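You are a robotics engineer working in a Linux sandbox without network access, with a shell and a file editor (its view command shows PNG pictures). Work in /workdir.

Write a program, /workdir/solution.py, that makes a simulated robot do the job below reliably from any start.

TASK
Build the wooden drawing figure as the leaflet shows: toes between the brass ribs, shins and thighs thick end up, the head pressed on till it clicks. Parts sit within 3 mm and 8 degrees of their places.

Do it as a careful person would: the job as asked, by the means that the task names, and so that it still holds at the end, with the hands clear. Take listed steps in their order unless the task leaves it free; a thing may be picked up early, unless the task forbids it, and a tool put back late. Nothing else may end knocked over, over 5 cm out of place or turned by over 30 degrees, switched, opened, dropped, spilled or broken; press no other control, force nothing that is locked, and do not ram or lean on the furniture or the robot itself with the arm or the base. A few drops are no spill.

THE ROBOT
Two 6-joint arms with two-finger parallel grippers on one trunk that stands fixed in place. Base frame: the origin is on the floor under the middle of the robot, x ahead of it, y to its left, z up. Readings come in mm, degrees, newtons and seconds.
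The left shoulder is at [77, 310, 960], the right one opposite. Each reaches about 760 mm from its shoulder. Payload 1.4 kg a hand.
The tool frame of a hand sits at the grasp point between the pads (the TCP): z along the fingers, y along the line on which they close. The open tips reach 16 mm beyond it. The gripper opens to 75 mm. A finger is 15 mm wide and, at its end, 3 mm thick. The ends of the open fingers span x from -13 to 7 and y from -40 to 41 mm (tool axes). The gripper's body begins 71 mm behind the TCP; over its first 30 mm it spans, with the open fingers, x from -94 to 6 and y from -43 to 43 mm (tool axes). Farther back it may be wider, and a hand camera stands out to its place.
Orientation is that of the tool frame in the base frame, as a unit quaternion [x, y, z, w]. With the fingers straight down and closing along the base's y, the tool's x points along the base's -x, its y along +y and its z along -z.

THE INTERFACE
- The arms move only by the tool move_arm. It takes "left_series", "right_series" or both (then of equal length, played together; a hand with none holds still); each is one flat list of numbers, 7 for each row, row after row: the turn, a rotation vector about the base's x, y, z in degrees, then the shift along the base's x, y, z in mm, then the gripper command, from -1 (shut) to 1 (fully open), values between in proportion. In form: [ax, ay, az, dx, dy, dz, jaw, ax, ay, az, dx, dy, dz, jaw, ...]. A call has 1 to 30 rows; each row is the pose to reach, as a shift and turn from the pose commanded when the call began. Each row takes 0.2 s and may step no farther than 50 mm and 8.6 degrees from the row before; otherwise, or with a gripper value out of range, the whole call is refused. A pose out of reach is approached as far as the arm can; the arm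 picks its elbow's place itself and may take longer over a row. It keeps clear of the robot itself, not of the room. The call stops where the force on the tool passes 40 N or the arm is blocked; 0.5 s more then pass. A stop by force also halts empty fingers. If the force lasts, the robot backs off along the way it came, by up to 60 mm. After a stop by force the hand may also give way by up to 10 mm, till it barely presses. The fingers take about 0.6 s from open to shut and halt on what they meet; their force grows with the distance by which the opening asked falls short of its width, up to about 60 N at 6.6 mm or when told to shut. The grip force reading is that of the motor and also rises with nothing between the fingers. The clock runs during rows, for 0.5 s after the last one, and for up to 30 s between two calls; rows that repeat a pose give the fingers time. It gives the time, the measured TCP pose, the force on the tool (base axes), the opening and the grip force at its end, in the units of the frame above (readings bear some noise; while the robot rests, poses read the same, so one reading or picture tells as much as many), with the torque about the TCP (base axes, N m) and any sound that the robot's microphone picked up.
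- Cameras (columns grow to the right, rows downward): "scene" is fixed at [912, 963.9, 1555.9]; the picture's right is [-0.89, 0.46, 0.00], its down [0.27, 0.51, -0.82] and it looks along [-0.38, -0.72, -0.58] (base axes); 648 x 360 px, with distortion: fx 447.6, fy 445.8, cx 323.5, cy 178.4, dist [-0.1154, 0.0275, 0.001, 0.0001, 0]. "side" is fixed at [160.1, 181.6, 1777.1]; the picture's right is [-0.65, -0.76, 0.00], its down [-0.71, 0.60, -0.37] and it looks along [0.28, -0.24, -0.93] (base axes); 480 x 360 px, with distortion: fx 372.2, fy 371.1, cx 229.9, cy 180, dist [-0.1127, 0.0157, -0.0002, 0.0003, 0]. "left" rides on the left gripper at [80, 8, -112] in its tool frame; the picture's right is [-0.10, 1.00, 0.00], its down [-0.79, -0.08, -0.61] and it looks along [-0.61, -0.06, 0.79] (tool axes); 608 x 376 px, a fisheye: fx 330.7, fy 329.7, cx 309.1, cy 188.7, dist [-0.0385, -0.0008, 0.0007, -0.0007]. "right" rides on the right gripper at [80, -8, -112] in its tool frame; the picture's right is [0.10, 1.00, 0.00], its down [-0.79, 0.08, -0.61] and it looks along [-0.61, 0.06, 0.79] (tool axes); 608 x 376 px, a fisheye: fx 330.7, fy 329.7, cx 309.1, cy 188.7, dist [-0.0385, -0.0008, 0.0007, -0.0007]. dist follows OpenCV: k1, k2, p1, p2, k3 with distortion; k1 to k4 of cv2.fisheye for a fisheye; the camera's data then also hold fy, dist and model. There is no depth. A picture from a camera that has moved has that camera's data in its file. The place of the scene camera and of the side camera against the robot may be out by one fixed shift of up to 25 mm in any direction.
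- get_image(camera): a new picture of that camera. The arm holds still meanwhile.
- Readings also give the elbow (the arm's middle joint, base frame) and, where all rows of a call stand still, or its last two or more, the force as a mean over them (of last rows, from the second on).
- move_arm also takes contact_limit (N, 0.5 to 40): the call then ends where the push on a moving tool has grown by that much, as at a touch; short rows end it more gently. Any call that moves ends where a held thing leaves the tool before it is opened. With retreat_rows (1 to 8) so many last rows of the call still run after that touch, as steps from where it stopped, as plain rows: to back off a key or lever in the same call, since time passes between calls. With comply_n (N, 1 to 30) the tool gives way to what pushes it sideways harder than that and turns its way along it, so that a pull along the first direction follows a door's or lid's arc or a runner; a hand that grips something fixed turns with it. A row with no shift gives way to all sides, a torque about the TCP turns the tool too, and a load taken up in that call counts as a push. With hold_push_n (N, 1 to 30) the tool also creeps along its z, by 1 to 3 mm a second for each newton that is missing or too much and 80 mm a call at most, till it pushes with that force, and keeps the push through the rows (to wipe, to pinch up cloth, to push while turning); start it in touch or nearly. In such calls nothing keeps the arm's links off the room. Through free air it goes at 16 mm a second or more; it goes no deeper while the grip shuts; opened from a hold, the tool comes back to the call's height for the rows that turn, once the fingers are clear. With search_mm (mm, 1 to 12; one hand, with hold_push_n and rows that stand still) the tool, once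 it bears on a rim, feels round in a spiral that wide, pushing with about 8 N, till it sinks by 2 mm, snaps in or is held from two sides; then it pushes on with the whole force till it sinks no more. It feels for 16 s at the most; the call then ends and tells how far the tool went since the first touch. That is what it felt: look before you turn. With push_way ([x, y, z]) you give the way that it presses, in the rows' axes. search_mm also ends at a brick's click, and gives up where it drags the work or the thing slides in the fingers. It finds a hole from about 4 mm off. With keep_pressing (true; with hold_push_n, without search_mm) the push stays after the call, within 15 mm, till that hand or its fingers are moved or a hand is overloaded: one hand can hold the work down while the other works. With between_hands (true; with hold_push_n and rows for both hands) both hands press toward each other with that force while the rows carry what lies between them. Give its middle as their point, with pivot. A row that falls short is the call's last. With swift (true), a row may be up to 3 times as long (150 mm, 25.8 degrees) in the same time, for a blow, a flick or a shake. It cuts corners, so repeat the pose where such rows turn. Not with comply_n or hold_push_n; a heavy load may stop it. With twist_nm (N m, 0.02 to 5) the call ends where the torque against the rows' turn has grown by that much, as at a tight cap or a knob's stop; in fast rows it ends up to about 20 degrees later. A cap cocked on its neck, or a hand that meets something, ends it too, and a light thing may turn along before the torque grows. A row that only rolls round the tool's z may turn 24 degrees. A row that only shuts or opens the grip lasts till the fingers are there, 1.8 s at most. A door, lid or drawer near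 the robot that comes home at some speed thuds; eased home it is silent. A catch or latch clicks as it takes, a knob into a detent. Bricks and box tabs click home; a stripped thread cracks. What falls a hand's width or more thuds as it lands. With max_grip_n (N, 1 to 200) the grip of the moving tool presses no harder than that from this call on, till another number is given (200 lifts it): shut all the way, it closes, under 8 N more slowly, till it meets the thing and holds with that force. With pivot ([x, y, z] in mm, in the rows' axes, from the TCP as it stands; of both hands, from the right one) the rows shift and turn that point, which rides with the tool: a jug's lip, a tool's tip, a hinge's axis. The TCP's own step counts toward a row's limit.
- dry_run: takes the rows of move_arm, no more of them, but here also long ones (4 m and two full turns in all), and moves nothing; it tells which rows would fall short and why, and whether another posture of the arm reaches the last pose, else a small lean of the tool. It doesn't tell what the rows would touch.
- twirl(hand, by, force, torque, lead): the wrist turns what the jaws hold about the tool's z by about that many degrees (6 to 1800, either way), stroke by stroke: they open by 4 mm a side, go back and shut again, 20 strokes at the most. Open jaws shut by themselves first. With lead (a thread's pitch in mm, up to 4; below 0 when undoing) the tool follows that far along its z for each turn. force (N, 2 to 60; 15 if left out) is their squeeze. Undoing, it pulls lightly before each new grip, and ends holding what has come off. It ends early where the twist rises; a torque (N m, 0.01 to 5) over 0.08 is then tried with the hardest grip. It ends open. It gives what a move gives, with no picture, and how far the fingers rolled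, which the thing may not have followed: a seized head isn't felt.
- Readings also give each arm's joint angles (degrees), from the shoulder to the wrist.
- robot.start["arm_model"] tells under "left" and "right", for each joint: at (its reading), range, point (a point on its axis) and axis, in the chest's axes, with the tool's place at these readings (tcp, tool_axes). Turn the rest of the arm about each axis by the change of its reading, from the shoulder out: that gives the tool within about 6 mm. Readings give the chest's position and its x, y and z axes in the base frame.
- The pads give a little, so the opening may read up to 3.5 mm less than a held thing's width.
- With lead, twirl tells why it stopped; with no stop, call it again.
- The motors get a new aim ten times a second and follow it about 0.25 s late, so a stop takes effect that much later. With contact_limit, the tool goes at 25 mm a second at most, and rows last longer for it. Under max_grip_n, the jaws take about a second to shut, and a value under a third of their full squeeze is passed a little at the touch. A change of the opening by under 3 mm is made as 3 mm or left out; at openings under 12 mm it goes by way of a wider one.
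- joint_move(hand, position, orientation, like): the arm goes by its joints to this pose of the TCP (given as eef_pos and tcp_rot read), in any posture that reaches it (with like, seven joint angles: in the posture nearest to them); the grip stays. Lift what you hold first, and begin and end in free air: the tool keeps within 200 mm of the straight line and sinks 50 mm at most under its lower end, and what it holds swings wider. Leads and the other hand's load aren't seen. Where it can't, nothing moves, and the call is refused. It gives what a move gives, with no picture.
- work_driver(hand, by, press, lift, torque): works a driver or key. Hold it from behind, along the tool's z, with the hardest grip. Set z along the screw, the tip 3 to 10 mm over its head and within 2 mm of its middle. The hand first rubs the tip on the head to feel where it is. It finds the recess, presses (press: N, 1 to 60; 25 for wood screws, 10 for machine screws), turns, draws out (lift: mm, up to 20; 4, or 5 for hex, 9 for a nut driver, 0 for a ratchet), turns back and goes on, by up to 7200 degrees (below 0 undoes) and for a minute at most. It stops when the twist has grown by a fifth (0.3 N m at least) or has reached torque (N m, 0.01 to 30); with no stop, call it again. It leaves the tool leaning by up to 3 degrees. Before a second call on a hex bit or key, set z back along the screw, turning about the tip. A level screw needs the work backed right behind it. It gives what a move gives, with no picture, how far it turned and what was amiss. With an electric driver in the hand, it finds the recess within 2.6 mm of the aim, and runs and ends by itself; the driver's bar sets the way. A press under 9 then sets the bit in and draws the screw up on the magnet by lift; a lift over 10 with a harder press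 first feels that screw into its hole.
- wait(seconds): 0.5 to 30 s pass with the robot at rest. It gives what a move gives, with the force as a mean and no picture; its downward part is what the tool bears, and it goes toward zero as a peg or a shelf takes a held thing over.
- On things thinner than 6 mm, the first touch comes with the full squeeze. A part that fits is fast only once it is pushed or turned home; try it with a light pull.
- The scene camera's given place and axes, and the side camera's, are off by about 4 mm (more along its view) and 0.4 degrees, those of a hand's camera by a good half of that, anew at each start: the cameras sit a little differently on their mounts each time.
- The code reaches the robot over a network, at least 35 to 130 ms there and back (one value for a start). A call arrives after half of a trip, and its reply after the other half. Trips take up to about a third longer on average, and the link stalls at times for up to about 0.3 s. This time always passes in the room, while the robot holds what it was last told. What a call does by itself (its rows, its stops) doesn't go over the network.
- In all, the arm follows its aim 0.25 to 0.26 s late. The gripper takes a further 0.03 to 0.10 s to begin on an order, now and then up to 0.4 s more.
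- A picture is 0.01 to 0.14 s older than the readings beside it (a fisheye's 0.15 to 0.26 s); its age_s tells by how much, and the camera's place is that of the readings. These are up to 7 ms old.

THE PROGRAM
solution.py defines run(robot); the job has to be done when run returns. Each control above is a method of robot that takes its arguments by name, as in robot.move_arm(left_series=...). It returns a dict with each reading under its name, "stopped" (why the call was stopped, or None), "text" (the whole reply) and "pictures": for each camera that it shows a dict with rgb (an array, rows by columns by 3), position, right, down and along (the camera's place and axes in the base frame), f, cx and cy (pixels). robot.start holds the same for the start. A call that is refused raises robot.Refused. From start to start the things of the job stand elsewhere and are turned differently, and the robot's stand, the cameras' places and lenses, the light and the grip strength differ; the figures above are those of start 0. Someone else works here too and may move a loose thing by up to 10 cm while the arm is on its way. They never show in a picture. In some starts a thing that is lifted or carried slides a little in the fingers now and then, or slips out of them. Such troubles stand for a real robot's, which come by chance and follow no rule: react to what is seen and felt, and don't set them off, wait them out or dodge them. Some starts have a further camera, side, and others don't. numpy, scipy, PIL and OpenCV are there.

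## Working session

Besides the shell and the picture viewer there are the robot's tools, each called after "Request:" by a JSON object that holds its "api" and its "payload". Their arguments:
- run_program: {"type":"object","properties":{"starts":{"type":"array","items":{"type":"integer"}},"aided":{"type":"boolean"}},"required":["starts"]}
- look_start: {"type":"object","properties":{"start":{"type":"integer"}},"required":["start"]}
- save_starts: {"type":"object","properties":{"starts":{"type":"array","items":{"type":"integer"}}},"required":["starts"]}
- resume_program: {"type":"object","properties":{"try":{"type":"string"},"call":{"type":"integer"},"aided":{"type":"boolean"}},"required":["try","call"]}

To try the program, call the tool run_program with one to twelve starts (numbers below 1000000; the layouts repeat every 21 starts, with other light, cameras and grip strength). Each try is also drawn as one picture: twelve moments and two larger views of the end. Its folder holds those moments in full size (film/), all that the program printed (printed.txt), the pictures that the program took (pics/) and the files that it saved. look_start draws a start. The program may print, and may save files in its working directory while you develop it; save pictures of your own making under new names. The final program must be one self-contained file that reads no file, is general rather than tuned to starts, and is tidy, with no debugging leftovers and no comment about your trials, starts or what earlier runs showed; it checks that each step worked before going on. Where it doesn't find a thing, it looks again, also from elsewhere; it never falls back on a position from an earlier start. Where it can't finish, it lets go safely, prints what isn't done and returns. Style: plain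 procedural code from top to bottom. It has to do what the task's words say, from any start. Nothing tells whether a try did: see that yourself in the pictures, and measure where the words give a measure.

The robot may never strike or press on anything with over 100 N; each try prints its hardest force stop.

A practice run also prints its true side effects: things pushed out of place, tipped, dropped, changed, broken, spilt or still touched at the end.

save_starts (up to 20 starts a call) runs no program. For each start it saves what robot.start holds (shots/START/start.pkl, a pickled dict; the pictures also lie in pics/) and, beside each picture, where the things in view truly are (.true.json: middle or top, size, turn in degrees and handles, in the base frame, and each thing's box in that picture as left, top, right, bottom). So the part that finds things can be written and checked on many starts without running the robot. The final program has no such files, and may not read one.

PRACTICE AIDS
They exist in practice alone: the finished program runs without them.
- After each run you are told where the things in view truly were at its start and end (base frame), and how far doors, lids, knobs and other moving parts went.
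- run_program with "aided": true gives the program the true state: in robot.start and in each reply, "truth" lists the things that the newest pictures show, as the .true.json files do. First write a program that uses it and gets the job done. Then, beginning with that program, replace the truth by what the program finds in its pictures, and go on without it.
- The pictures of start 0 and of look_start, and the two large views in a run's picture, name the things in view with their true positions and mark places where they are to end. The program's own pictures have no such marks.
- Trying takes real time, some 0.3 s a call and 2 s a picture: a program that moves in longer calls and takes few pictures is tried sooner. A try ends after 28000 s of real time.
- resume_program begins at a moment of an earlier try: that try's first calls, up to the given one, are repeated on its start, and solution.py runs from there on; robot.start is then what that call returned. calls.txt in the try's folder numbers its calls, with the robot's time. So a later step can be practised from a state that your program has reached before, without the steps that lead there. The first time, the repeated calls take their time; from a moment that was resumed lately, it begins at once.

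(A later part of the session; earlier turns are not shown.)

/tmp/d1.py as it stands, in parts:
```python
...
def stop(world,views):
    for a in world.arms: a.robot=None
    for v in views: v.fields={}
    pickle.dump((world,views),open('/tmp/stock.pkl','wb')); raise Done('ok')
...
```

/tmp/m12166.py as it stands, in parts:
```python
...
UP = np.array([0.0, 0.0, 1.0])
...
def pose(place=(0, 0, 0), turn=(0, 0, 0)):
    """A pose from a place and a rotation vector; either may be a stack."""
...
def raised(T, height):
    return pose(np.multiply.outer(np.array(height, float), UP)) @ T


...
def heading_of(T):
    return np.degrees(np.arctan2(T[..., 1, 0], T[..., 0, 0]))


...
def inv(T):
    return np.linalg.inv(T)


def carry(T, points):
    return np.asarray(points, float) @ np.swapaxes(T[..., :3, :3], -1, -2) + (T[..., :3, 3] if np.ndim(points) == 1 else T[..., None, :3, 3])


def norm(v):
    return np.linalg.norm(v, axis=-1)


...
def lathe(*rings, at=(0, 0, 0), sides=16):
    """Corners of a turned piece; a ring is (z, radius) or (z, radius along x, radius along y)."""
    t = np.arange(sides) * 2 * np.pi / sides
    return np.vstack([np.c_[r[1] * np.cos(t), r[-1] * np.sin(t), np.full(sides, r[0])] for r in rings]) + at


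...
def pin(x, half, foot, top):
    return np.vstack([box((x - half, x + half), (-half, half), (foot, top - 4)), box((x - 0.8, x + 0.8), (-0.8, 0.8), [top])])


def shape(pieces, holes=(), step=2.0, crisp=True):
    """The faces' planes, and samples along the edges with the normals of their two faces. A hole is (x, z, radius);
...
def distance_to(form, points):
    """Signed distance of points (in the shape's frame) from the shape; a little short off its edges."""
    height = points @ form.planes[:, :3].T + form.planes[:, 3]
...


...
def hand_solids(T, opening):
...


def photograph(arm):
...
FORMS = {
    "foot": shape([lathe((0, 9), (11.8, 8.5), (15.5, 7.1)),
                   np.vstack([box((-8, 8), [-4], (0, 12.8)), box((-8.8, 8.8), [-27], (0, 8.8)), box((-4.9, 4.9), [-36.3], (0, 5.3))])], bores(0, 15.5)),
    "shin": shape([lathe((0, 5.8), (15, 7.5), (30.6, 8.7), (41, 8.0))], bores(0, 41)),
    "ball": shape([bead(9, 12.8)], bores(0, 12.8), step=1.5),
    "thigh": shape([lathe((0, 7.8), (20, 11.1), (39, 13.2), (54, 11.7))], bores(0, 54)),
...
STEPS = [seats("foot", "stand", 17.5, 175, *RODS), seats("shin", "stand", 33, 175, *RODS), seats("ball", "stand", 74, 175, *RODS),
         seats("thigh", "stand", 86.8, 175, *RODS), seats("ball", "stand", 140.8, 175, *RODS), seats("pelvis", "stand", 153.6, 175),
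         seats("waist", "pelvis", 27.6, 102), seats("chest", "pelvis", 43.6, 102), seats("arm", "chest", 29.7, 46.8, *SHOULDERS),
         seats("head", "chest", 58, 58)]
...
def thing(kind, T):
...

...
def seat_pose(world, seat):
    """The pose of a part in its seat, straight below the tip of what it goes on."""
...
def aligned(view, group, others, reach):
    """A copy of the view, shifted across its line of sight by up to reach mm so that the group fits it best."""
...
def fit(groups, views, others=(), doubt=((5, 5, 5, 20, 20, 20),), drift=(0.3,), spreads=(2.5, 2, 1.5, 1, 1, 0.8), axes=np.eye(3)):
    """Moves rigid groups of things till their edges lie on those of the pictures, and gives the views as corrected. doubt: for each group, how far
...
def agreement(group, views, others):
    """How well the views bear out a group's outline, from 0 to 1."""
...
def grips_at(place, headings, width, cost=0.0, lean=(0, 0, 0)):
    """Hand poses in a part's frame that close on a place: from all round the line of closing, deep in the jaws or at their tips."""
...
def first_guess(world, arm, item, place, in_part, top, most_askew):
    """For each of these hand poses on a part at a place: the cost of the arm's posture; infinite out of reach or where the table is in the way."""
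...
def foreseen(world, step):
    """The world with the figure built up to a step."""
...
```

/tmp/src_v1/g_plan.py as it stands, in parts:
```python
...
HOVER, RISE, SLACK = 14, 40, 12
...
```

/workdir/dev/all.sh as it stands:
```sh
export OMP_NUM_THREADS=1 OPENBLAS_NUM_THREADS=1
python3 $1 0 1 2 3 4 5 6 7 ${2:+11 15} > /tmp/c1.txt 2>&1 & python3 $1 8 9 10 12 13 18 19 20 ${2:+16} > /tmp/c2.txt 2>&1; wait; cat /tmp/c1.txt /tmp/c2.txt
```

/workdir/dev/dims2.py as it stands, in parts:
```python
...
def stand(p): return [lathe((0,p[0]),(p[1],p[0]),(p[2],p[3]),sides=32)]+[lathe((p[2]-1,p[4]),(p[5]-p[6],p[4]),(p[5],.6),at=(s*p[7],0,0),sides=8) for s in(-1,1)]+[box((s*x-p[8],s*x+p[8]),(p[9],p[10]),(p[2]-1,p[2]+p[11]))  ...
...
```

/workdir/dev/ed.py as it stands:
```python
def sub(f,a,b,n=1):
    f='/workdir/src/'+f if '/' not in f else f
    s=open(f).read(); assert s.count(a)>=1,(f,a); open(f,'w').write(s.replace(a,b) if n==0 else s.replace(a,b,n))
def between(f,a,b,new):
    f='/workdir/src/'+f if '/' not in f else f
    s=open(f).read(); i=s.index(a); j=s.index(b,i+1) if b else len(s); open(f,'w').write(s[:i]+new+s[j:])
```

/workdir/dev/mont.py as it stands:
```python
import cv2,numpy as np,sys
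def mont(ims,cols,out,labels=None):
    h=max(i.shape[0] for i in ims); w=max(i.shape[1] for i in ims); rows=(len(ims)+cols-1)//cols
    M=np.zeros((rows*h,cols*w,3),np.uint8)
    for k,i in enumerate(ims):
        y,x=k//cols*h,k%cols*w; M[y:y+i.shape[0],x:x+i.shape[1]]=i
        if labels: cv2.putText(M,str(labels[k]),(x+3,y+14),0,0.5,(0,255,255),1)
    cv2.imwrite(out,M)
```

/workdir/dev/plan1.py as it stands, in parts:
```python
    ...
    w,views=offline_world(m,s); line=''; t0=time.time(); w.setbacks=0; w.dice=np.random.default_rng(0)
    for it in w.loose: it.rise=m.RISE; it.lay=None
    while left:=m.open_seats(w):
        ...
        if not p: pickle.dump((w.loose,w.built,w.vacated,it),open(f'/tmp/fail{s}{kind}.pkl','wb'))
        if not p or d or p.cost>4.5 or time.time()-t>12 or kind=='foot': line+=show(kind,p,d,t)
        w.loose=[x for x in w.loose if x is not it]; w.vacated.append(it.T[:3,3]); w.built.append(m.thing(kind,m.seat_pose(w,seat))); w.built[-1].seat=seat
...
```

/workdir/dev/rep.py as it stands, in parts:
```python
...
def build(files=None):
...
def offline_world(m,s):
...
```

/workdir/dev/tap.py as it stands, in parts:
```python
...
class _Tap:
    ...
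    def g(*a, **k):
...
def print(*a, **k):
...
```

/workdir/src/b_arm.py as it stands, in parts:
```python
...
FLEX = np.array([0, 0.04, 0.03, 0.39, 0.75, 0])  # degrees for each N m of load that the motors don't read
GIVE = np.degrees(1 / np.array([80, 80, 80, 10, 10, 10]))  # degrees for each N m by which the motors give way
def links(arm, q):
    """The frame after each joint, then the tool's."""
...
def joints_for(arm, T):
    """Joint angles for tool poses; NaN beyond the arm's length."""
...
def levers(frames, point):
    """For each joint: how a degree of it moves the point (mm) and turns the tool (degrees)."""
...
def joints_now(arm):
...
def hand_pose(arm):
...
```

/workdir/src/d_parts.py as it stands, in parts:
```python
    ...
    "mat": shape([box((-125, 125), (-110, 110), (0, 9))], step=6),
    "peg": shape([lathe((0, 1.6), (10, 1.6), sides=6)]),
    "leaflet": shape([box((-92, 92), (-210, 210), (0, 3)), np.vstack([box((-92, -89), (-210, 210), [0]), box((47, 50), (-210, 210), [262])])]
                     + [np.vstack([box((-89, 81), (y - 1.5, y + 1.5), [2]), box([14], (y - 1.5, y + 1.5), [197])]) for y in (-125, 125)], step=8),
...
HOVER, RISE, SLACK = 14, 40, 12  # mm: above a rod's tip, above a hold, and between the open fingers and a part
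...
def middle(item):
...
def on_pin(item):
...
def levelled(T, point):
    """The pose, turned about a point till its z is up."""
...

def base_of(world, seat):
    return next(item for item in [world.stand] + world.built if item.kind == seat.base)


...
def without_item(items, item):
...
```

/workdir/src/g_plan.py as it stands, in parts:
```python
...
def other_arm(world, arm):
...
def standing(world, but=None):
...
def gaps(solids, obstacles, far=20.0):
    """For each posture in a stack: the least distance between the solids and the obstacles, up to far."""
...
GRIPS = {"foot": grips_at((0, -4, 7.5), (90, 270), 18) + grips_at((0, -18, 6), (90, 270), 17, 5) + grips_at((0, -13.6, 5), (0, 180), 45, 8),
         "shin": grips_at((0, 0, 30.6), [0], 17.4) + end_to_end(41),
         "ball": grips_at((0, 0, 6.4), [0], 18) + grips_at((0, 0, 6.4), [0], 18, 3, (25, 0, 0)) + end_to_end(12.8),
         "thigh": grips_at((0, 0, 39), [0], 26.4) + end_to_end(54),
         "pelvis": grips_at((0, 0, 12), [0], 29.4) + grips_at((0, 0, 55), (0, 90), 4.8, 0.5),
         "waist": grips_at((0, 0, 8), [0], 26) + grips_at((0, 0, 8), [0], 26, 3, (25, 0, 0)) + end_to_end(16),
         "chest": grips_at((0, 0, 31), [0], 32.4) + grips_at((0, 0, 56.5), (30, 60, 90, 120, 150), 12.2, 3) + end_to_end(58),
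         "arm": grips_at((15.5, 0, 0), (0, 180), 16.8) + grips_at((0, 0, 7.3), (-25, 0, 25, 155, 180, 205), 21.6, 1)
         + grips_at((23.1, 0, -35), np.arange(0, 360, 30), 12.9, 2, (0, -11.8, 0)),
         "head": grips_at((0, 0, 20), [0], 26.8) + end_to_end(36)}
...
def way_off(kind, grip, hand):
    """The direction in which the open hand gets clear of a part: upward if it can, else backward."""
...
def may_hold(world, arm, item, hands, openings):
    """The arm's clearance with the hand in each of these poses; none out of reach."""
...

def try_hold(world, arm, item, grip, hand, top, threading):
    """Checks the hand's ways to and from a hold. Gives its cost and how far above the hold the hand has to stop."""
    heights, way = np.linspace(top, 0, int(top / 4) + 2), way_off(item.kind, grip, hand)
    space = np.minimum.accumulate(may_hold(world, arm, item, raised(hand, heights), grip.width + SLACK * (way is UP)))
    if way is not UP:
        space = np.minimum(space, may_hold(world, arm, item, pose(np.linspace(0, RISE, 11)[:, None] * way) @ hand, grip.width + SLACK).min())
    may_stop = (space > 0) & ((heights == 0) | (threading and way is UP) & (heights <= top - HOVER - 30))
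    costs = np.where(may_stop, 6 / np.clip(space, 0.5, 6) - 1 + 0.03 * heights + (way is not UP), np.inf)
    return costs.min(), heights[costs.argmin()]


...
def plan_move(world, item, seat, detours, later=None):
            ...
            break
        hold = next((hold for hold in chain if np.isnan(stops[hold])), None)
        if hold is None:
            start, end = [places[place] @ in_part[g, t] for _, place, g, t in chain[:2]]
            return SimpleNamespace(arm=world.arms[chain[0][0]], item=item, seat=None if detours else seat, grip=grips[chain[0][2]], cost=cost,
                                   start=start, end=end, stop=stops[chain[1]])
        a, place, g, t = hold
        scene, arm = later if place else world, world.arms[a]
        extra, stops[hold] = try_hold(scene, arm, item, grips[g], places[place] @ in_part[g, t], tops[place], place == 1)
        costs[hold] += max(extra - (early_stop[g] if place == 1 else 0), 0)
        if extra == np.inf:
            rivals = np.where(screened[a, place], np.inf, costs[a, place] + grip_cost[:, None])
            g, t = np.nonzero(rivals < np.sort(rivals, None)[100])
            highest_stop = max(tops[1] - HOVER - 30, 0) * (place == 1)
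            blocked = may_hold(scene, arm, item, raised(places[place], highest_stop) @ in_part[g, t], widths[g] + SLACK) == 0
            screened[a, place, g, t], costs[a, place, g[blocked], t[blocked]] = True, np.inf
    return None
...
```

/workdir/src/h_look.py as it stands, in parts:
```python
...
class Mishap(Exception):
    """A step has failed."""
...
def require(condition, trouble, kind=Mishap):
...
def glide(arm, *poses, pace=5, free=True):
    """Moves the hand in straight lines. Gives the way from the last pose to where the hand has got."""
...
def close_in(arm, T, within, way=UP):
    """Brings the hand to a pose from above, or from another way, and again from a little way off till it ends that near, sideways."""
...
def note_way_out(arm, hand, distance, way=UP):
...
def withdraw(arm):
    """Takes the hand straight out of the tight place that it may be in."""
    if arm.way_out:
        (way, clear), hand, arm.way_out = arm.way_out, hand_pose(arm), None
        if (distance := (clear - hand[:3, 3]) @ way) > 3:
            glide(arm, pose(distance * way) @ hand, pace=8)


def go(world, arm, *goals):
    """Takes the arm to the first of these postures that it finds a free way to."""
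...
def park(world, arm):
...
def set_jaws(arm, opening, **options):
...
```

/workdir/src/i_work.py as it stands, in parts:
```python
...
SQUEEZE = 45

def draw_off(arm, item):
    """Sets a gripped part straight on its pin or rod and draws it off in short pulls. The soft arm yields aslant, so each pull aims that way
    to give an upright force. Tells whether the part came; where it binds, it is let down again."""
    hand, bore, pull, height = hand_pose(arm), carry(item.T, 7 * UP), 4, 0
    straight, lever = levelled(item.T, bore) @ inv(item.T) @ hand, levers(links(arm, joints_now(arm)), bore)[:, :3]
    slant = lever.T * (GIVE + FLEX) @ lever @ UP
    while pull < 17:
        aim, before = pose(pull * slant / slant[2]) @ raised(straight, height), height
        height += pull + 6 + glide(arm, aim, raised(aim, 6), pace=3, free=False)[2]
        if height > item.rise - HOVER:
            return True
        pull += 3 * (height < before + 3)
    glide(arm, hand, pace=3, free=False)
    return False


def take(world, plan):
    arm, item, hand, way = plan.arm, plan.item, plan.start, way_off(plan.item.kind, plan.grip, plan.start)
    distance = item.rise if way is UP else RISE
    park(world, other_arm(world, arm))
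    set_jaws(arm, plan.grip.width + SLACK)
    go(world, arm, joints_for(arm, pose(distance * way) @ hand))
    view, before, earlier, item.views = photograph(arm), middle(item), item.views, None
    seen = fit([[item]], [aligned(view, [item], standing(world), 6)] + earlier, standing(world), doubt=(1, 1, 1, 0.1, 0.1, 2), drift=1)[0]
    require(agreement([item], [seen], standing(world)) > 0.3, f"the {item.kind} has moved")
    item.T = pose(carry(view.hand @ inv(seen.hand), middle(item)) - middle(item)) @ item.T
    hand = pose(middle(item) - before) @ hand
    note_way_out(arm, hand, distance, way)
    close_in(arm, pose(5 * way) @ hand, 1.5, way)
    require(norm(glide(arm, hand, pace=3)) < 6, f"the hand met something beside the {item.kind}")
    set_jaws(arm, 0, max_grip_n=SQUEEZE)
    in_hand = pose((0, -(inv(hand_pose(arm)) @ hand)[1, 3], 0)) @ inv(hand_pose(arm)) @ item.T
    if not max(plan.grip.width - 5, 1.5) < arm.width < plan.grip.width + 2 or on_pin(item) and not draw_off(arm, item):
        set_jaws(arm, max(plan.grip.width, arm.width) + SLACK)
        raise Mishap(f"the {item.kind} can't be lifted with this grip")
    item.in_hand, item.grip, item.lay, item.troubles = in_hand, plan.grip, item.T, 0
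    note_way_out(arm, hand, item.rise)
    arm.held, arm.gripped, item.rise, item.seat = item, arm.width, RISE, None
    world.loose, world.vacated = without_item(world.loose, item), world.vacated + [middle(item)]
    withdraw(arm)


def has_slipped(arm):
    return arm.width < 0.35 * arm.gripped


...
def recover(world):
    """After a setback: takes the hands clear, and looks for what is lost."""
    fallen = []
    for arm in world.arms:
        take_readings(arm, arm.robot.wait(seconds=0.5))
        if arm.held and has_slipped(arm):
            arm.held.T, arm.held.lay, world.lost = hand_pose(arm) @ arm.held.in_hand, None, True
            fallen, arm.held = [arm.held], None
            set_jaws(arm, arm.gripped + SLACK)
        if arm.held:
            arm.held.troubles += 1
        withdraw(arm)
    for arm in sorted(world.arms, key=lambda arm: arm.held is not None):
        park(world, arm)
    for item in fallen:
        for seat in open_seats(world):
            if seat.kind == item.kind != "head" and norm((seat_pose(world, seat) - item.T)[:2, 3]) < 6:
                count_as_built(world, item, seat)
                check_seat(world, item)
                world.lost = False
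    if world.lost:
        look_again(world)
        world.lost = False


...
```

```bash
cd /workdir; for s in 15 5 36; do echo "== $s"; grep -h "RESULT\|PRINT\|has moved\|isn't\|met some\|!!" runs/033_start$s/trace.txt | sed -e 's/  */ /g; s/\[ /[/g; s/ *\]/]/g; s/take arm conf//; s/RESULT//' | cut -c1-420; done
```

```text
== 15
 121  p52 w19.8 close 65 (588 -326 811 t1 y97) fit 3.0 1.0 c0.48 S (588 -323 812 t2 y98) fit -4.7 -1.5 c0.50 | 0: -3,1,4 (584 -321 815 t2 y98) fit -5.5 -2.2 c0.52 | 1: -2,2,5 (586 -323 815 t2 y98) fit -2.2 -2.4 c0.51 | 2: -4,1,8
 150  p65 w19.8 close 115 (584 -381 812 t1 y-100) fit 2.4 -1.0 c0.08 S (584 -383 812 t1 y-100) fit -2.1 -0.1 c0.07 | 0: -2,-2,6
 194  p48 w19.8 close 66 (583 -326 812 t1 y101) fit -2.3 -1.7 c0.53 S (582 -325 812 t1 y101) fit -2.3 -1.0 c0.49 | 0: -1,0,3 (580 -324 813 t1 y101) fit -2.4 -1.6 c0.49 | 1: -1,2,4 (580 -325 814 t2 y101) fit 0.3 -1.7 c0.50 | 2: -1,3,4 (581 -319 814 t2 y101) fit -3.4 -0.2 c0.49 | 3: -0,4,10
 222  p39 w19.8 close 114 (592 -378 811 t3 y-82) fit 2.6 0.4 c0.49 S (592 -381 812 t1 y-83) fit -0.6 0.5 c0.50 | 0: 1,1,11
 232 the arm isn't where it was
 260  p32 w19.8 close 114 (595 -381 812 t0 y-72) fit 1.5 0.3 c0.36 S (595 -382 812 t1 y-72) fit -0.8 -0.1 c0.48 | 0: -2,2,8
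 290  p50 w19.8 close 65 (584 -319 811 t3 y97) fit 2.9 -0.6 c0.47 S (584 -316 811 t1 y97) fit 0.4 -0.3 c0.47 | 0: 0,-1,9
 318  p52 w19.8 close 90 (593 -377 811 t0 y-81) fit 3.4 -3.9 c0.31 S (592 -379 812 t2 y-80) fit -0.1 -2.2 c0.29 | 0: 1,1,10
 346  p46 w19.8 close 64 (586 -319 811 t4 y99) fit 2.7 -0.9 c0.50 S (585 -316 812 t0 y100) fit -0.2 -0.7 c0.47 | 0: 1,-1,9
 377  p39 w19.8 close 115 (594 -373 811 t4 y-82) fit 3.3 0.3 c0.50 S (594 -377 812 t1 y-82) fit -0.3 0.6 c0.49 | 0: 1,0,10
 411  p34 w19.8 close 65 (587 -318 811 t3 y98) fit 1.4 -0.5 c0.49 S (587 -314 813 t1 y98) fit -2.9 -1.0 c0.51 | 0: 1,-1,11
 441  p33 w19.8 close 115 (595 -374 811 t3 y-81) fit 2.8 0.2 c0.51 S (595 -377 812 t1 y-81) fit -0.8 0.7 c0.50 | 0: 1,-1,10
== 5
 119  p52 w19.8 close 114 (533 -387 812 t1 y-100) fit 0.5 -1.0 c0.55 S (530 -390 812 t2 y-101) fit -3.4 -0.3 c0.56 | 0: -5,1,4 (526 -389 815 t2 y-100) fit -4.1 1.1 c0.57 | 1: -3,-0,9
 149  p-24 w12.0 close 90 (535 -330 811 t4 y87) fit 4.0 2.0 c0.65 S (533 -326 812 t0 y87) fit -0.4 -0.3 c0.65 | 0: 1,-0,12
 181  p52 w19.8 close 114 (529 -384 811 t3 y-95) fit 4.2 -1.4 c0.54 S (527 -390 813 t5 y-95) fit -1.9 0.4 c0.54 | 0: -2,-1,4 (523 -392 816 t6 y-95) fit -7.8 4.4 c0.56 | 1: -1,-0,12
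 214  p27 w19.6 close 65 (533 -326 812 t0 y77) fit 3.5 -3.6 c0.30 S (532 -325 812 t2 y77) fit -2.0 0.0 c0.37 | 0: -2,-1,6 (528 -325 817 t3 y77) fit -2.2 -1.4 c0.37 | 1: -1,-2,8
 225 the arm isn't where it was
 252  p33 w19.8 close 66 (531 -331 811 t3 y80) fit 2.5 -0.5 c0.39 S (532 -329 812 t1 y80) fit -0.2 0.6 c0.45 | 0: 0,-0,10
 263 the arm isn't where it was
 289  p39 w19.6 close 66 (532 -331 811 t2 y77) fit 1.6 -0.0 c0.42 S (533 -329 812 t1 y76) fit -0.6 0.5 c0.42 | 0: 1,0,9
 299 the arm isn't where it was
 328  p36 w19.8 close 89 (532 -330 811 t1 y77) fit 0.4 0.9 c0.15 S (531 -329 811 t1 y77) fit 0.1 -1.0 c0.16 | 0: 1,1,11
 338 the arm isn't where it was
 372  p26 w19.6 close 65 (533 -329 812 t1 y71) fit 3.3 2.5 c0.30 S (534 -327 812 t2 y71) fit 1.0 2.3 c0.29 | 0: -1,-1,5 (531 -327 816 t2 y71) fit 1.9 0.8 c0.21 | 1: -0,-2,3 (532 -333 814 t2 y70) fit 4.4 -0.6 c0.19 | 2: -1,-3,8
== 36
 113  p52 w19.9 close 67 (590 -327 811 t3 y90) fit 4.7 0.2 c0.49 S (590 -324 812 t1 y90) fit -5.1 -2.8 c0.52 | 0: 0,-1,9
 164  p65 w19.9 close 114 (587 -386 812 t0 y-105) fit 3.8 -4.2 c0.09 S (586 -386 812 t1 y-105) fit -0.9 -0.7 c0.14 | 0: -1,-2,5 (585 -389 816 t2 y-105) fit -3.7 -0.3 c0.12 | 1: 0,-3,6 (587 -389 816 t1 y-105) fit 1.8 -1.9 c0.11 | 2: -1,-4,4 (585 -391 814 t1 y-105) fit -4.5 0.6 c0.14 | 3: -1,-4,3 (587 -390 813 t2 y-105) fit -2.2 -3.0 c0.19 | 4: -0,-3,2 (584 -390 814 t4 y-104) fit -1.2 0.5 c0.12
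 212  p49 w19.9 close 66 (593 -330 811 t1 y95) fit 3.2 0.7 c0.46 S (593 -329 812 t1 y95) fit -3.0 -0.5 c0.47 | 0: -1,0,2 (591 -328 813 t1 y95) fit -3.8 -1.1 c0.42 | 1: 0,2,1 (592 -330 812 t2 y95) fit 0.3 -1.8 c0.46 | 2: 1,1,3 (594 -327 813 t2 y95) fit -4.3 0.3 c0.22 | 3: 2,2,3 (591 -330 813 t4 y95) fit -0.0 -5.8 c0.24 | 4: -1,1,6 (595 -329 816 t3 y95) fit -2.7 5.1 c0.31
 245  p30 w19.9 close 116 (592 -386 811 t4 y-94) fit 11.6 4.1 c0.30 S (591 -393 814 t5 y-93) fit 3.9 4.4 c0.30 | 0: -2,0,3 (588 -393 816 t5 y-93) fit 3.7 4.9 c0.29 | 1: -1,-0,10
 273  p54 w19.9 close 69 (594 -330 811 t3 y87) fit 0.6 -2.0 c0.55 S (594 -330 812 t3 y87) fit 0.6 -1.4 c0.55 | 0: 1,-0,12
 320  p64 w19.9 close 114 (589 -387 812 t2 y-103) fit 0.6 -0.3 c0.42 S (589 -390 812 t1 y-103) fit -2.2 -0.7 c0.48 | 0: -1,-1,2 (587 -391 812 t1 y-104) fit -2.5 0.1 c0.50 | 1: -0,-2,5 (588 -389 816 t2 y-104) fit -0.7 0.4 c0.45 | 2: -1,-4,3 (588 -396 814 t2 y-104) fit -5.4 0.4 c0.56 | 3: -0,-3,3 (591 -392 814 t3 y-104) fit -1.9 -3.8 c0.50 | 4: -2,-3,4 (584 -392 815 t4 y-104) fit -1.6 3.5 c0.44
 348  p52 w19.9 close 66 (596 -335 815 t3 y85) fit 5.6 -0.6 c0.39 S (596 -331 815 t1 y85) fit 1.0 -0.5 c0.38 | 0: 0,-1,9
 398  p59 w19.9 close 115 (589 -391 811 t1 y-102) fit 0.9 -0.5 c0.57 S (588 -394 812 t2 y-102) fit -2.6 0.0 c0.55 | 0: -2,-0,3 (585 -396 813 t2 y-103) fit -3.4 1.4 c0.56 | 1: -2,-1,4 (585 -392 814 t2 y-103) fit -0.6 2.0 c0.57 | 2: -2,-1,3 (586 -397 814 t3 y-103) fit -5.9 1.2 c0.57 | 3: -1,-1,4 (590 -395 814 t3 y-103) fit -3.0 -2.4 c0.59 | 4: -2,-1,6 (583 -394 817 t4 y-103) fit -1.9 5.0 c0.57
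 428  p64 w19.9 close 65 (592 -336 811 t3 y90) fit 1.3 -1.3 c0.50 S (592 -333 812 t1 y90) fit -2.0 -1.9 c0.47 | 0: 1,-1,10
 463  p66 w19.9 close 115 (586 -392 811 t3 y-101) fit 2.2 -0.2 c0.52 S (585 -395 812 t2 y-102) fit -1.9 1.5 c0.55 | 0: -2,0,3 (581 -397 814 t4 y-102) fit -3.0 2.2 c0.57 | 1: 1,-1,8
 512  p57 w19.9 close 66 (591 -335 811 t0 y97) fit 1.0 -3.1 c0.17 S (592 -334 812 t1 y97) fit -2.0 0.7 c0.19 | 0: -1,1,3 (591 -333 813 t1 y97) fit -0.7 0.3 c0.18 | 1: 1,4,2 (592 -333 812 t2 y98) fit 0.3 -1.9 c0.15 | 2: 1,4,2 (593 -330 813 t1 y97) fit -4.9 0.4 c0.19 | 3: 2,4,2 (591 -332 813 t3 y97) fit -1.4 -5.2 c0.18 | 4: 2,4,4 (595 -331 814 t3 y97) fit -3.8 5.8 c0.19
 560  p52 w19.9 close 119 (590 -388 812 t0 y-116) fit 0.5 -0.6 c0.13 S (588 -388 812 t1 y-117) fit -1.7 0.6 c0.13 | 0: -2,1,3 (586 -387 813 t1 y-116) fit -1.8 0.4 c0.14 | 1: -1,-3,2 (589 -388 812 t1 y-117) fit 0.3 -0.3 c0.13 | 2: -1,-1,3 (588 -390 813 t1 y-117) fit -5.5 0.6 c0.15 | 3: -2,-2,3 (589 -389 813 t1 y-117) fit -3.4 -1.8 c0.14 | 4: -1,1,13
```

```bash
cd /workdir; cat > dev/g1.py <<'EOF'
from rep import *
import collections
m=build()
for kind in m.GRIPS:
    U=m.usable_grips(kind); c=collections.Counter((g.width, round(g.cost%1,1), round(float(np.degrees(np.arctan2(abs(g.T[0,1]),abs(g.T[1,1])))))) for g in U)
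    print(kind,len(U),sorted(c.items()))
EOF
python3 dev/g1.py
python3 - <<'EOF'
import sys; sys.path.insert(0,'dev')
from ed import *
between('g_plan.py','@cache\ndef usable_grips','def way_off','''@cache
def usable_grips(kind):
    """The grips in which the hand doesn't hit the part, even if it is a little off; passes is how far up the bore's line a rod gets before it meets the hand."""
    usable, rods, errors = [], np.arange(-20, 161, 4), pose([(0, 0, 0), (0, 0, 0), (2.5, 0, 0), (-2.5, 0, 0), (0, 0, 2.5)])
    for grip in GRIPS[kind]:
        solids = hand_solids(grip.T @ errors, grip.width + np.array([SLACK, 0, 0, 0, 0]))
        if (gaps(solids, [thing(kind, np.eye(4))], 3.0) > (2.5, -0.8, -0.8, -0.8, -0.8)).all():
            met = np.min([distance_to(form, carry(inv(T[1]), rods[:-1, None] * UP)) for form, T in solids], 0) < 4
            usable.append(SimpleNamespace(**vars(grip), passes=rods[np.r_[met, True].argmax()]))
    return usable


''')
EOF
echo; python3 dev/g1.py
```

```text
foot 1080 [((17, 0, 90), 240), ((17, 0.3, 90), 120), ((18, 0.0, 90), 240), ((18, 0.3, 90), 120), ((45, 0, 0), 240), ((45, 0.3, 0), 120)]
shin 360 [((17.4, 0.0, 0), 120), ((17.4, 0.3, 0), 60), ((41, 0, 0), 120), ((41, 0.3, 0), 60)]
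ball 540 [((12.8, 0, 0), 120), ((12.8, 0.3, 0), 60), ((18, 0.0, 0), 240), ((18, 0.3, 0), 120)]
thigh 360 [((26.4, 0.0, 0), 120), ((26.4, 0.3, 0), 60), ((54, 0, 0), 120), ((54, 0.3, 0), 60)]
pelvis 388 [((4.8, 0.5, 0), 74), ((4.8, 0.5, 90), 82), ((4.8, 0.8, 0), 38), ((4.8, 0.8, 90), 42), ((29.4, 0.0, 0), 101), ((29.4, 0.3, 0), 51)]
waist 540 [((16, 0, 0), 120), ((16, 0.3, 0), 60), ((26, 0.0, 0), 240), ((26, 0.3, 0), 120)]
chest 430 [((12.2, 0, 30), 32), ((12.2, 0, 60), 25), ((12.2, 0, 90), 13), ((32.4, 0.0, 0), 120), ((32.4, 0.3, 0), 60), ((58, 0, 0), 120), ((58, 0.3, 0), 60)]
arm 1798 [((12.9, 0, 0), 154), ((12.9, 0, 29), 225), ((12.9, 0, 59), 218), ((12.9, 0, 90), 114), ((12.9, 0.3, 0), 76), ((12.9, 0.3, 29), 114), ((12.9, 0.3, 59), 112), ((12.9, 0.3, 90), 56), ((16.8, 0.0, 0), 100), ((16.8, 0.3, 0), 55), ((21.6, 0, 0), 193), ((21.6, 0, 25), 160), ((21.6, 0.3, 0), 97), ((21.6, 0.3, 25), 124)]
head 360 [((26.8, 0.0, 0), 120), ((26.8, 0.3, 0), 60), ((36, 0, 0), 120), ((36, 0.3, 0), 60)]

foot 1080 [((17, 0, 90), 240), ((17, 0.3, 90), 120), ((18, 0.0, 90), 240), ((18, 0.3, 90), 120), ((45, 0, 0), 240), ((45, 0.3, 0), 120)]
shin 360 [((17.4, 0.0, 0), 120), ((17.4, 0.3, 0), 60), ((41, 0, 0), 120), ((41, 0.3, 0), 60)]
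ball 540 [((12.8, 0, 0), 120), ((12.8, 0.3, 0), 60), ((18, 0.0, 0), 240), ((18, 0.3, 0), 120)]
thigh 360 [((26.4, 0.0, 0), 120), ((26.4, 0.3, 0), 60), ((54, 0, 0), 120), ((54, 0.3, 0), 60)]
pelvis 387 [((4.8, 0.5, 0), 74), ((4.8, 0.5, 90), 82), ((4.8, 0.8, 0), 37), ((4.8, 0.8, 90), 42), ((29.4, 0.0, 0), 101), ((29.4, 0.3, 0), 51)]
waist 540 [((16, 0, 0), 120), ((16, 0.3, 0), 60), ((26, 0.0, 0), 240), ((26, 0.3, 0), 120)]
chest 430 [((12.2, 0, 30), 32), ((12.2, 0, 60), 25), ((12.2, 0, 90), 13), ((32.4, 0.0, 0), 120), ((32.4, 0.3, 0), 60), ((58, 0, 0), 120), ((58, 0.3, 0), 60)]
arm 1472 [((12.9, 0, 0), 145), ((12.9, 0, 29), 192), ((12.9, 0, 59), 186), ((12.9, 0, 90), 96), ((12.9, 0.3, 0), 73), ((12.9, 0.3, 29), 98), ((12.9, 0.3, 59), 100), ((12.9, 0.3, 90), 48), ((16.8, 0.0, 0), 70), ((16.8, 0.3, 0), 48), ((21.6, 0, 0), 193), ((21.6, 0, 25), 110), ((21.6, 0.3, 0), 97), ((21.6, 0.3, 25), 16)]
head 360 [((26.8, 0.0, 0), 120), ((26.8, 0.3, 0), 60), ((36, 0, 0), 120), ((36, 0.3, 0), 60)]
```

```bash
cd /workdir; cat > dev/g2.py <<'EOF'
from rep import *
m=build()
limb=m.SimpleNamespace(form=m.shape(m.FORMS['arm'].pieces[1:]),T=np.eye(4))
ok={id(g.T) for g in m.usable_grips('arm')}
for h in (0,25):
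  for at in ((-1.5, 0, 5),(0,0,10),(1.2,0,12.5)):
    row=[]
    for g in m.grips_at((0,0,7.3),[h,h+180],21.6):
        if g.at==at and g.T[2,2]<0.3:
            gap=m.gaps(m.hand_solids(g.T[None],np.array([19.8])),[limb],9.)[0]
            use=any(np.allclose(g.T,u.T) for u in m.usable_grips('arm') if u.width==21.6)
            row.append((round(np.degrees(np.arctan2(g.T[0,2],-g.T[2,2]))),'+' if g.T[0,0]*g.T[2,2]-g.T[2,0]*g.T[0,2]>0 else '-',gap,use))
    for sg in '+-': print(h,at,sg,' '.join('%d:%.1f%s'%(p,gap,'*'*u) for p,s,gap,u in sorted(row) if s==sg and p%12 in (0,11,1) or False))
EOF
python3 dev/g2.py; grep -h "take arm right\|take arm left" runs/033_start36/trace.txt | cut -c1-90
```

```text
0 (-1.5, 0, 5) + -96:1.6* -84:1.6* -72:1.6* -60:1.6* -48:1.6* -36:1.6* -24:1.7* -12:1.9* 0:2.1* 12:2.4* 24:2.4* 36:2.4* 48:2.4* 60:2.1* 72:2.1* 84:2.1* 96:2.1*
0 (-1.5, 0, 5) - -96:1.6* -84:1.6* -72:1.8* -60:1.9* -48:2.4* -36:3.0* -24:3.1* -12:3.1* 0:3.1* 12:2.6* 24:2.4* 36:2.1* 48:1.9* 60:2.1* 72:2.1* 84:2.1* 96:2.1*
0 (0, 0, 10) + -96:1.6* -84:1.6* -72:1.6* -60:1.6* -48:1.6* -36:1.7* -24:1.9* -12:2.4* 0:3.1* 12:3.1* 24:3.2* 36:3.1* 48:3.4* 60:4.0* 72:4.2* 84:4.2* 96:3.8*
0 (0, 0, 10) - -96:1.6* -84:1.6* -72:1.9* -60:2.4* -48:3.1* -36:3.6* -24:4.2* -12:4.2* 0:4.1* 12:3.4* 24:2.6* 36:2.9* 48:3.4* 60:4.0* 72:4.2* 84:4.2* 96:3.8*
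0 (1.2, 0, 12.5) + -96:1.6* -84:1.6* -72:1.6* -60:1.6* -48:1.6* -36:1.6* -24:1.9* -12:2.5* 0:3.1* 12:3.6* 24:3.9* 36:4.2* 48:5.1* 60:5.2* 72:5.2* 84:5.2* 96:5.2*
0 (1.2, 0, 12.5) - -96:1.6* -84:1.7* -72:1.9* -60:2.8* -48:3.8* -36:4.2* -24:4.6* -12:4.7* 0:4.3* 12:4.2* 24:3.5* 36:4.1* 48:4.6* 60:5.2* 72:5.2* 84:5.2* 96:5.2*
25 (-1.5, 0, 5) + -97:-5.8 -83:-5.5 -11:-3.6 0:-2.7 11:-2.2 83:-2.9 97:-3.9
25 (-1.5, 0, 5) - -97:-4.8 -83:-4.5 -11:-0.5 0:-1.1 11:-2.1 83:-2.5 97:-2.9
25 (0, 0, 10) + -97:-5.5 -83:-5.2 -11:-2.3 0:-1.1 11:-0.4 83:0.6 97:-0.0
25 (0, 0, 10) - -97:-4.7 -83:-4.5 -11:0.7 0:0.3 11:-0.5 83:0.6* 97:0.1
25 (1.2, 0, 12.5) + -97:-5.6 -83:-5.3 -11:-1.8 0:-0.6 11:0.2* 83:2.2* 97:2.1*
25 (1.2, 0, 12.5) - -97:-4.6 -83:-4.3 -11:1.5* 0:1.1* 11:0.8* 83:2.2* 97:2.1*
  95  take arm right pitch 52>48 w 21.6 stop 0 cost 2.4 seat [446.4 -56.8 960.5]
 124  take arm right pitch 65>60 w 21.6 stop 0 cost 3.3 seat [443.3 -49.5 961.1]
 175  take arm right pitch 49>42 w 21.6 stop 0 cost 2.8 seat [447.  -56.4 961.2]
 223  take arm right pitch 30>42 w 21.6 stop 0 cost 6.4 seat [528.1 -50.5 963.9]
 255  take arm right pitch 54>54 w 21.6 stop 0 cost 4.8 seat [444.6 -57.8 962.1]
 283  take arm right pitch 64>60 w 21.6 stop 0 cost 4.3 seat [443.3 -49.5 961.1]
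 330  take arm right pitch 51>48 w 21.6 stop 0 cost 5.2 seat [445.4 -57.3 963.1]
 360  take arm right pitch 59>54 w 21.6 stop 0 cost 4.0 seat [444.  -49.8 962.1]
 409  take arm right pitch 64>60 w 21.6 stop 0 cost 4.2 seat [443.9 -58.2 961.1]
 440  take arm right pitch 65>60 w 21.6 stop 0 cost 3.1 seat [443.3 -49.5 961.1]
 475  take arm right pitch 57>54 w 21.6 stop 0 cost 4.8 seat [444.6 -57.8 962.1]
 523  take arm right pitch 52>48 w 21.6 stop 0 cost 3.1 seat [445.9 -50.5 960.5]
```

```bash
cd /workdir; python3 - <<'EOF'
import sys; sys.path.insert(0,'dev')
from ed import *
sub('g_plan.py','''         "arm": grips_at((15.5, 0, 0), (0, 180), 16.8) + grips_at((0, 0, 7.3), (-25, 0, 25, 155, 180, 205), 21.6, 1)
''','''         "arm": grips_at((0, 0, 7.3), (0, 180), 21.6) + grips_at((0, 0, 7.3), (-25, 25, 155, 205), 21.6, 5) + grips_at((15.5, 0, 0), (0, 180), 16.8, 1.5)
''')
between('i_work.py','def draw_off','def has_slipped','''def draw_off(arm, item):
    """Sets a gripped part straight on its pin or rod and draws it off in short pulls. The soft arm yields aslant, so each pull aims that way
    to give an upright force. Where the part binds, it is let down again."""
    hand, height, binds = hand_pose(arm), 0, 0
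    lever = levers(links(arm, joints_now(arm)), item.T[:3, 3])[:, :3]
    slant = lever.T * (GIVE + FLEX) @ lever @ UP
    while height < item.rise - HOVER:
        aim = pose(4 * slant / slant[2]) @ raised(straightened(item, hand), height)
        lag = -glide(arm, aim, raised(aim, 6), pace=3, free=False)[2]
        height, binds = height + 10 - lag, binds + max(lag - 4.5, 0)
        if binds > 7:
            glide(arm, hand, pace=3, free=False)
            raise Mishap(f"the {item.kind} binds in this grip")


def take(world, plan):
    arm, item, hand, way = plan.arm, plan.item, plan.start, way_off(plan.item.kind, plan.grip, plan.start)
    distance = item.rise if way is UP else RISE
    park(world, other_arm(world, arm))
    set_jaws(arm, plan.grip.width + SLACK)
    go(world, arm, joints_for(arm, pose(distance * way) @ hand))
    view, before, earlier, item.views = photograph(arm), middle(item), item.views, None
    seen = fit([[item]], [aligned(view, [item], standing(world), 6)] + earlier, standing(world), doubt=(1, 1, 1, 0.1, 0.1, 2), drift=1)[0]
    require(agreement([item], [seen], standing(world)) > 0.3, f"the {item.kind} has moved")
    item.T = pose(carry(view.hand @ inv(seen.hand), middle(item)) - middle(item)) @ item.T
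    hand = pose(middle(item) - before) @ hand
    note_way_out(arm, hand, distance, way)
    close_in(arm, pose(5 * way) @ hand, 1.5, way)
    require(norm(glide(arm, hand, pace=3)) < 6, f"the hand met something beside the {item.kind}")
    set_jaws(arm, 0, max_grip_n=SQUEEZE)
    arm.gripped, item.in_hand = plan.grip.width, pose((0, -(inv(hand_pose(arm)) @ hand)[1, 3], 0)) @ inv(hand_pose(arm)) @ item.T
    require(max(plan.grip.width - 5, 1.5) < arm.width < plan.grip.width + 2, f"the {item.kind} isn't gripped as planned")
    if on_pin(item):
        draw_off(arm, item)
    note_way_out(arm, hand, item.rise)
    arm.held, arm.gripped, item.grip, item.lay, item.troubles, item.rise, item.seat = item, arm.width, plan.grip, item.T, 0, RISE, None
    world.loose, world.vacated = without_item(world.loose, item), world.vacated + [middle(item)]
    withdraw(arm)


''')
sub('i_work.py','''            fallen, arm.held = [arm.held], None
            set_jaws(arm, arm.gripped + SLACK)
''','''            fallen, arm.held = [arm.held], None
''')
sub('h_look.py','''    """Takes the hand straight out of the tight place that it may be in."""
''','''    """Takes the hand straight out of the tight place that it may be in, after opening it if a grip has failed."""
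    if not arm.held and not arm.opening:
        set_jaws(arm, max(arm.width, arm.gripped) + SLACK)
''')
sub('d_parts.py','''def base_of(world''','''def straightened(item, hand):
    """The hand's pose once the part in it stands straight on its pin."""
    return levelled(item.T, carry(item.T, 7 * UP)) @ inv(item.T) @ hand


def base_of(world''')
sub('d_parts.py','''    "peg": shape([lathe((0, 1.6), (10, 1.6), sides=6)]),
''','')
sub('g_plan.py','''def try_hold(world, arm, item, grip, hand, top, threading):
    """Checks the hand's ways to and from a hold. Gives its cost and how far above the hold the hand has to stop."""''','''def try_hold(world, arm, item, grip, hand, top, place):
    """Checks the hand's ways to and from a hold at the part's own place (0), its seat (1) or another. Gives its cost and how far above it the hand has to stop."""''')
sub('g_plan.py','''    may_stop = (space > 0) & ((heights == 0) | (threading and way is UP)''','''    if place == 0 and on_pin(item):
        space = np.minimum(space, may_hold(world, arm, item, raised(straightened(item, hand), heights), grip.width).min())
    may_stop = (space > 0) & ((heights == 0) | (place == 1 and way is UP)''')
sub('g_plan.py','tops[place], place == 1)','tops[place], place)')
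EOF
grep -n '"peg"' src/*.py dev/plan1.py dev/rep.py; sed -i "s/if not p or d or p.cost>4.5 or time.time()-t>12 or kind=='foot'/if not p or d or p.cost>4.5 or time.time()-t>12 or kind in ('foot','arm')/" dev/plan1.py; time sh dev/all.sh dev/plan1.py
```

```text
Traceback (most recent call last):
  File "/workdir/dev/plan1.py", line 23, in <module>
    P=[(p,seat) for seat in left if (p:=m.plan_move(w,it,seat,d))]
                                        ~~~~~~~~~~~^^^^^^^^^^^^^
  File "/tmp/m12885.py", line 1280, in plan_move
    extra, stops[hold] = try_hold(scene, arm, item, grips[g], places[place] @ in_part[g, t], tops[place], place)
                         ~~~~~~~~^^^^^^^^^^^^^^^^^^^^^^^^^^^^^^^^^^^^^^^^^^^^^^^^^^^^^^^^^^^^^^^^^^^^^^^^^^^^^^^
  File "/tmp/m12885.py", line 1215, in try_hold
    if place == 0 and on_pin(item):
                      ~~~~~~^^^^^^
  File "/tmp/m12885.py", line 643, in on_pin
    return item.seat is not None or item.kind == "arm" and item.T[2, 2] > 0.9
           ^^^^^^^^^
AttributeError: 'types.SimpleNamespace' object has no attribute 'seat'
Traceback (most recent call last):
  File "/workdir/dev/plan1.py", line 23, in <module>
    P=[(p,seat) for seat in left if (p:=m.plan_move(w,it,seat,d))]
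                                        ~~~~~~~~~~~^^^^^^^^^^^^^
  File "/tmp/m12886.py", line 1280, in plan_move
    extra, stops[hold] = try_hold(scene, arm, item, grips[g], places[place] @ in_part[g, t], tops[place], place)
                         ~~~~~~~~^^^^^^^^^^^^^^^^^^^^^^^^^^^^^^^^^^^^^^^^^^^^^^^^^^^^^^^^^^^^^^^^^^^^^^^^^^^^^^^
  File "/tmp/m12886.py", line 1215, in try_hold
    if place == 0 and on_pin(item):
                      ~~~~~~^^^^^^
  File "/tmp/m12886.py", line 643, in on_pin
    return item.seat is not None or item.kind == "arm" and item.T[2, 2] > 0.9
           ^^^^^^^^^
AttributeError: 'types.SimpleNamespace' object has no attribute 'seat'
real	0m2.176s
user	0m3.855s
sys	0m0.267s
```

```bash
cd /workdir; sed -i "s/for it in w.loose: it.rise=m.RISE; it.lay=None/for it in w.loose: it.rise=m.RISE; it.lay=None; it.seat=None/" dev/plan1.py; time sh dev/all.sh dev/plan1.py
```

```text
0  foot:l 48 f84 c5 w18 | foot:r 16>30 f100 c14 w45 | arm:r 38 w22 | arm:r 28 w22 | 19s
1  foot:l 32>54 f92 c13 w45 | foot+:l 30 c4 w18 | ball+:l 41 c12 | AHEAD waist+:r -8 c13 | arm:r 44 w22 | arm:r 40 w22 | head:r 27>-78 c5 | 16s
2  foot:r 48 f92 c5 w18 | foot+:l 42 c5 w18 | arm:r 34 w22 | arm:r 44 w22 | 10s
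3  foot:l 48 f108 c13 w17 | foot+:l 0 c5 w18 | arm:r 44 w22 | arm:r 46 w22 | 14s
4  foot:r 12 f108 c5 w18 | foot:r -22>-6 f108 c10 w18 | arm:r 34 w22 | arm:r 44 w22 | 12s
5  foot:r 48 f84 c4 w18 | foot:r 48 f84 c4 w18 | chest:r 60 c5 w12 | arm:r 75 c5 w13 | arm:r 74 c6 w13 | 7s
6  foot:r 48 f84 c4 w18 | foot+:l 0 c5 w18 | chest:r 24 c5 w12 | arm:r 77 c6 w13 | arm:r 75 c6 w13 | 11s
7  foot+:l 6 c6 w18 | foot+:l 30 c7 w18 | arm:r 74 c6 w13 | arm:r 75 c6 w13 | 9s
8  foot:r -30 f8 c5 w18 | foot+:l 22>6 c5 w18 | AHEAD chest+:r 3 c14 w58 | chest:l -7>84 c5 w12 | arm:r 77 c6 w13 | arm:r 21 c9 w22 | 21s
9  foot:l 48 f36 c10 w17 | foot+:l 24 c4 w18 | chest:r 60 c5 w12 | arm:r 75 c6 w13 | arm:r 75 c6 w13 | 10s
10  foot:l 48 f92 c5 w18 | foot:l 48 f108 c11 w17 | AHEAD head+:r 7 c6 | arm:r 75 c6 w13 | arm:r 74 c6 w13 | 8s
12  foot:l 48 f92 c5 w18 | foot:l 48 f92 c5 w18 | pelvis+:r 43>-54 c3 w5 | arm:r 77 c5 w13 | arm:FAIL | 8s
13  foot:l 36 f96 c5 w18 | foot+:l 0 c5 w18 | AHEAD head+:l 42>-42 c5 | chest:r 66 c5 w12 | arm:r 70 w22 | arm:l 77 c5 w13 | 13s
18  foot:l 48 f92 c5 w18 | foot:l 48 f96 c5 w18 | AHEAD waist+:r -12 c4 | chest:l 66 c5 w12 | arm:l 74 c5 w13 | arm:r 76 w22 | head:l 27>-72 c5 | 10s
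19  foot:l -12 f112 c6 w18 | foot+:l 0 c5 w18 | ball:FAIL | pelvis+:l 60 w5 | arm:r 74 c6 w13 | arm:r 74 c6 w13 | head:l 55>-30 c5 | 11s
20  foot:l 49>60 f4 c3 w18 | foot:FAIL | chest:r 60 c5 w12 | arm:l 78 c5 w13 | arm:r -34 c4 w13 | head:r 24>-66 c5 | 10s
real	1m41.952s
user	3m16.346s
sys	0m0.805s
```

```bash
cd /workdir; cat > dev/g3.py <<'EOF'
from rep import *
import collections
m=build()
s=int(sys.argv[1])
w,views=offline_world(m,s); w.setbacks=0; w.dice=np.random.default_rng(0)
for it in w.loose: it.rise=m.RISE; it.lay=None; it.seat=None
w=m.foreseen(w,m.STEPS[8]); arms=[i for i in w.loose if i.kind=='arm']; w.loose=arms+[i for i in w.loose if i.kind=='head']
print(w.stand.T[:3,3], m.heading_of(w.stand.T), w.fixed[0].T[:3,3])
G=m.usable_grips('arm'); P=np.array([g.T for g in G])
def pitch(T): return np.degrees(np.arccos(np.clip(-T[2,2],-1,1)))
sets={}
for name,T,top,place,it in [('seat%d'%k,m.seat_pose(w,se),se.lift+m.HOVER,1,arms[0]) for k,se in enumerate(m.STEPS[8])]+[('rack%d'%k,a.T,40,0,a) for k,a in enumerate(arms)]:
    for arm in w.arms:
        c=m.first_guess(w,arm,it,T,P[:,None],top,0.7)[:,0]
        ok=[k for k in np.flatnonzero(np.isfinite(c)) if np.isfinite(m.try_hold(w,arm,it,G[k],T@G[k].T,top,place)[0]) and (place==0 or G[k].passes>0)]
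        sets[name,arm.name]=set(ok)
        print(name,T[:3,3].round(),arm.name,np.isfinite(c).sum(),len(ok),collections.Counter((G[k].width,int(G[k].cost)) for k in ok))
for a in ('left','right'):
    print(a,[[len(sets['seat%d'%i,a]&sets['rack%d'%j,a]) for j in (0,1)] for i in (0,1)])
EOF
python3 dev/g3.py 12 & python3 dev/g3.py 8 > /tmp/o8; wait; cat /tmp/o8
```

```text
[467.34 -33.09 720.49] 84.2936283948607 [ 619.17 -309.45  729.54]
seat0 [471.   7. 947.] left 190 174 Counter({(12.9, 2): 40, (21.6, 0): 36, (16.8, 1): 32, (12.9, 3): 27, (16.8, 2): 19, (21.6, 1): 18, (21.6, 6): 2})
seat0 [471.   7. 947.] right 102 49 Counter({(12.9, 2): 16, (21.6, 0): 12, (12.9, 3): 11, (21.6, 1): 7, (21.6, 6): 3})
seat1 [463. -74. 947.] left 104 52 Counter({(12.9, 2): 24, (12.9, 3): 14, (21.6, 0): 8, (21.6, 1): 4, (21.6, 6): 2})
seat1 [463. -74. 947.] right 207 174 Counter({(21.6, 0): 40, (16.8, 1): 35, (12.9, 2): 33, (12.9, 3): 23, (16.8, 2): 21, (21.6, 1): 19, (21.6, 6): 3})
rack0 [ 618. -329.  847.] left 0 0 Counter()
rack0 [ 618. -329.  847.] right 54 24 Counter({(12.9, 3): 13, (12.9, 2): 11})
rack1 [ 619. -289.  846.] left 0 0 Counter()
rack1 [ 619. -289.  846.] right 57 11 Counter({(12.9, 3): 6, (12.9, 2): 5})
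left [[0, 0], [0, 0]]
right [[0, 0], [8, 0]]
[ 469.78 -108.8   722.63] 0.06869386737851386 [ 559.43 -406.96  731.51]
seat0 [ 510. -109.  950.] left 76 16 Counter({(12.9, 2): 5, (21.6, 0): 4, (12.9, 3): 4, (21.6, 1): 3})
seat0 [ 510. -109.  950.] right 125 52 Counter({(21.6, 0): 16, (12.9, 2): 11, (12.9, 3): 10, (21.6, 1): 9, (21.6, 6): 6})
seat1 [ 428. -109.  950.] left 113 92 Counter({(12.9, 2): 21, (21.6, 0): 18, (16.8, 1): 17, (12.9, 3): 16, (16.8, 2): 10, (21.6, 1): 9, (21.6, 6): 1})
seat1 [ 428. -109.  950.] right 177 161 Counter({(12.9, 2): 46, (12.9, 3): 36, (21.6, 0): 28, (16.8, 1): 17, (21.6, 1): 14, (16.8, 2): 11, (21.6, 6): 9})
rack0 [ 559. -387.  849.] left 0 0 Counter()
rack0 [ 559. -387.  849.] right 74 19 Counter({(12.9, 3): 9, (12.9, 2): 8, (21.6, 6): 2})
rack1 [ 557. -427.  848.] left 0 0 Counter()
rack1 [ 557. -427.  848.] right 64 24 Counter({(12.9, 3): 12, (12.9, 2): 11, (21.6, 6): 1})
left [[0, 0], [0, 0]]
right [[0, 1], [6, 19]]
```

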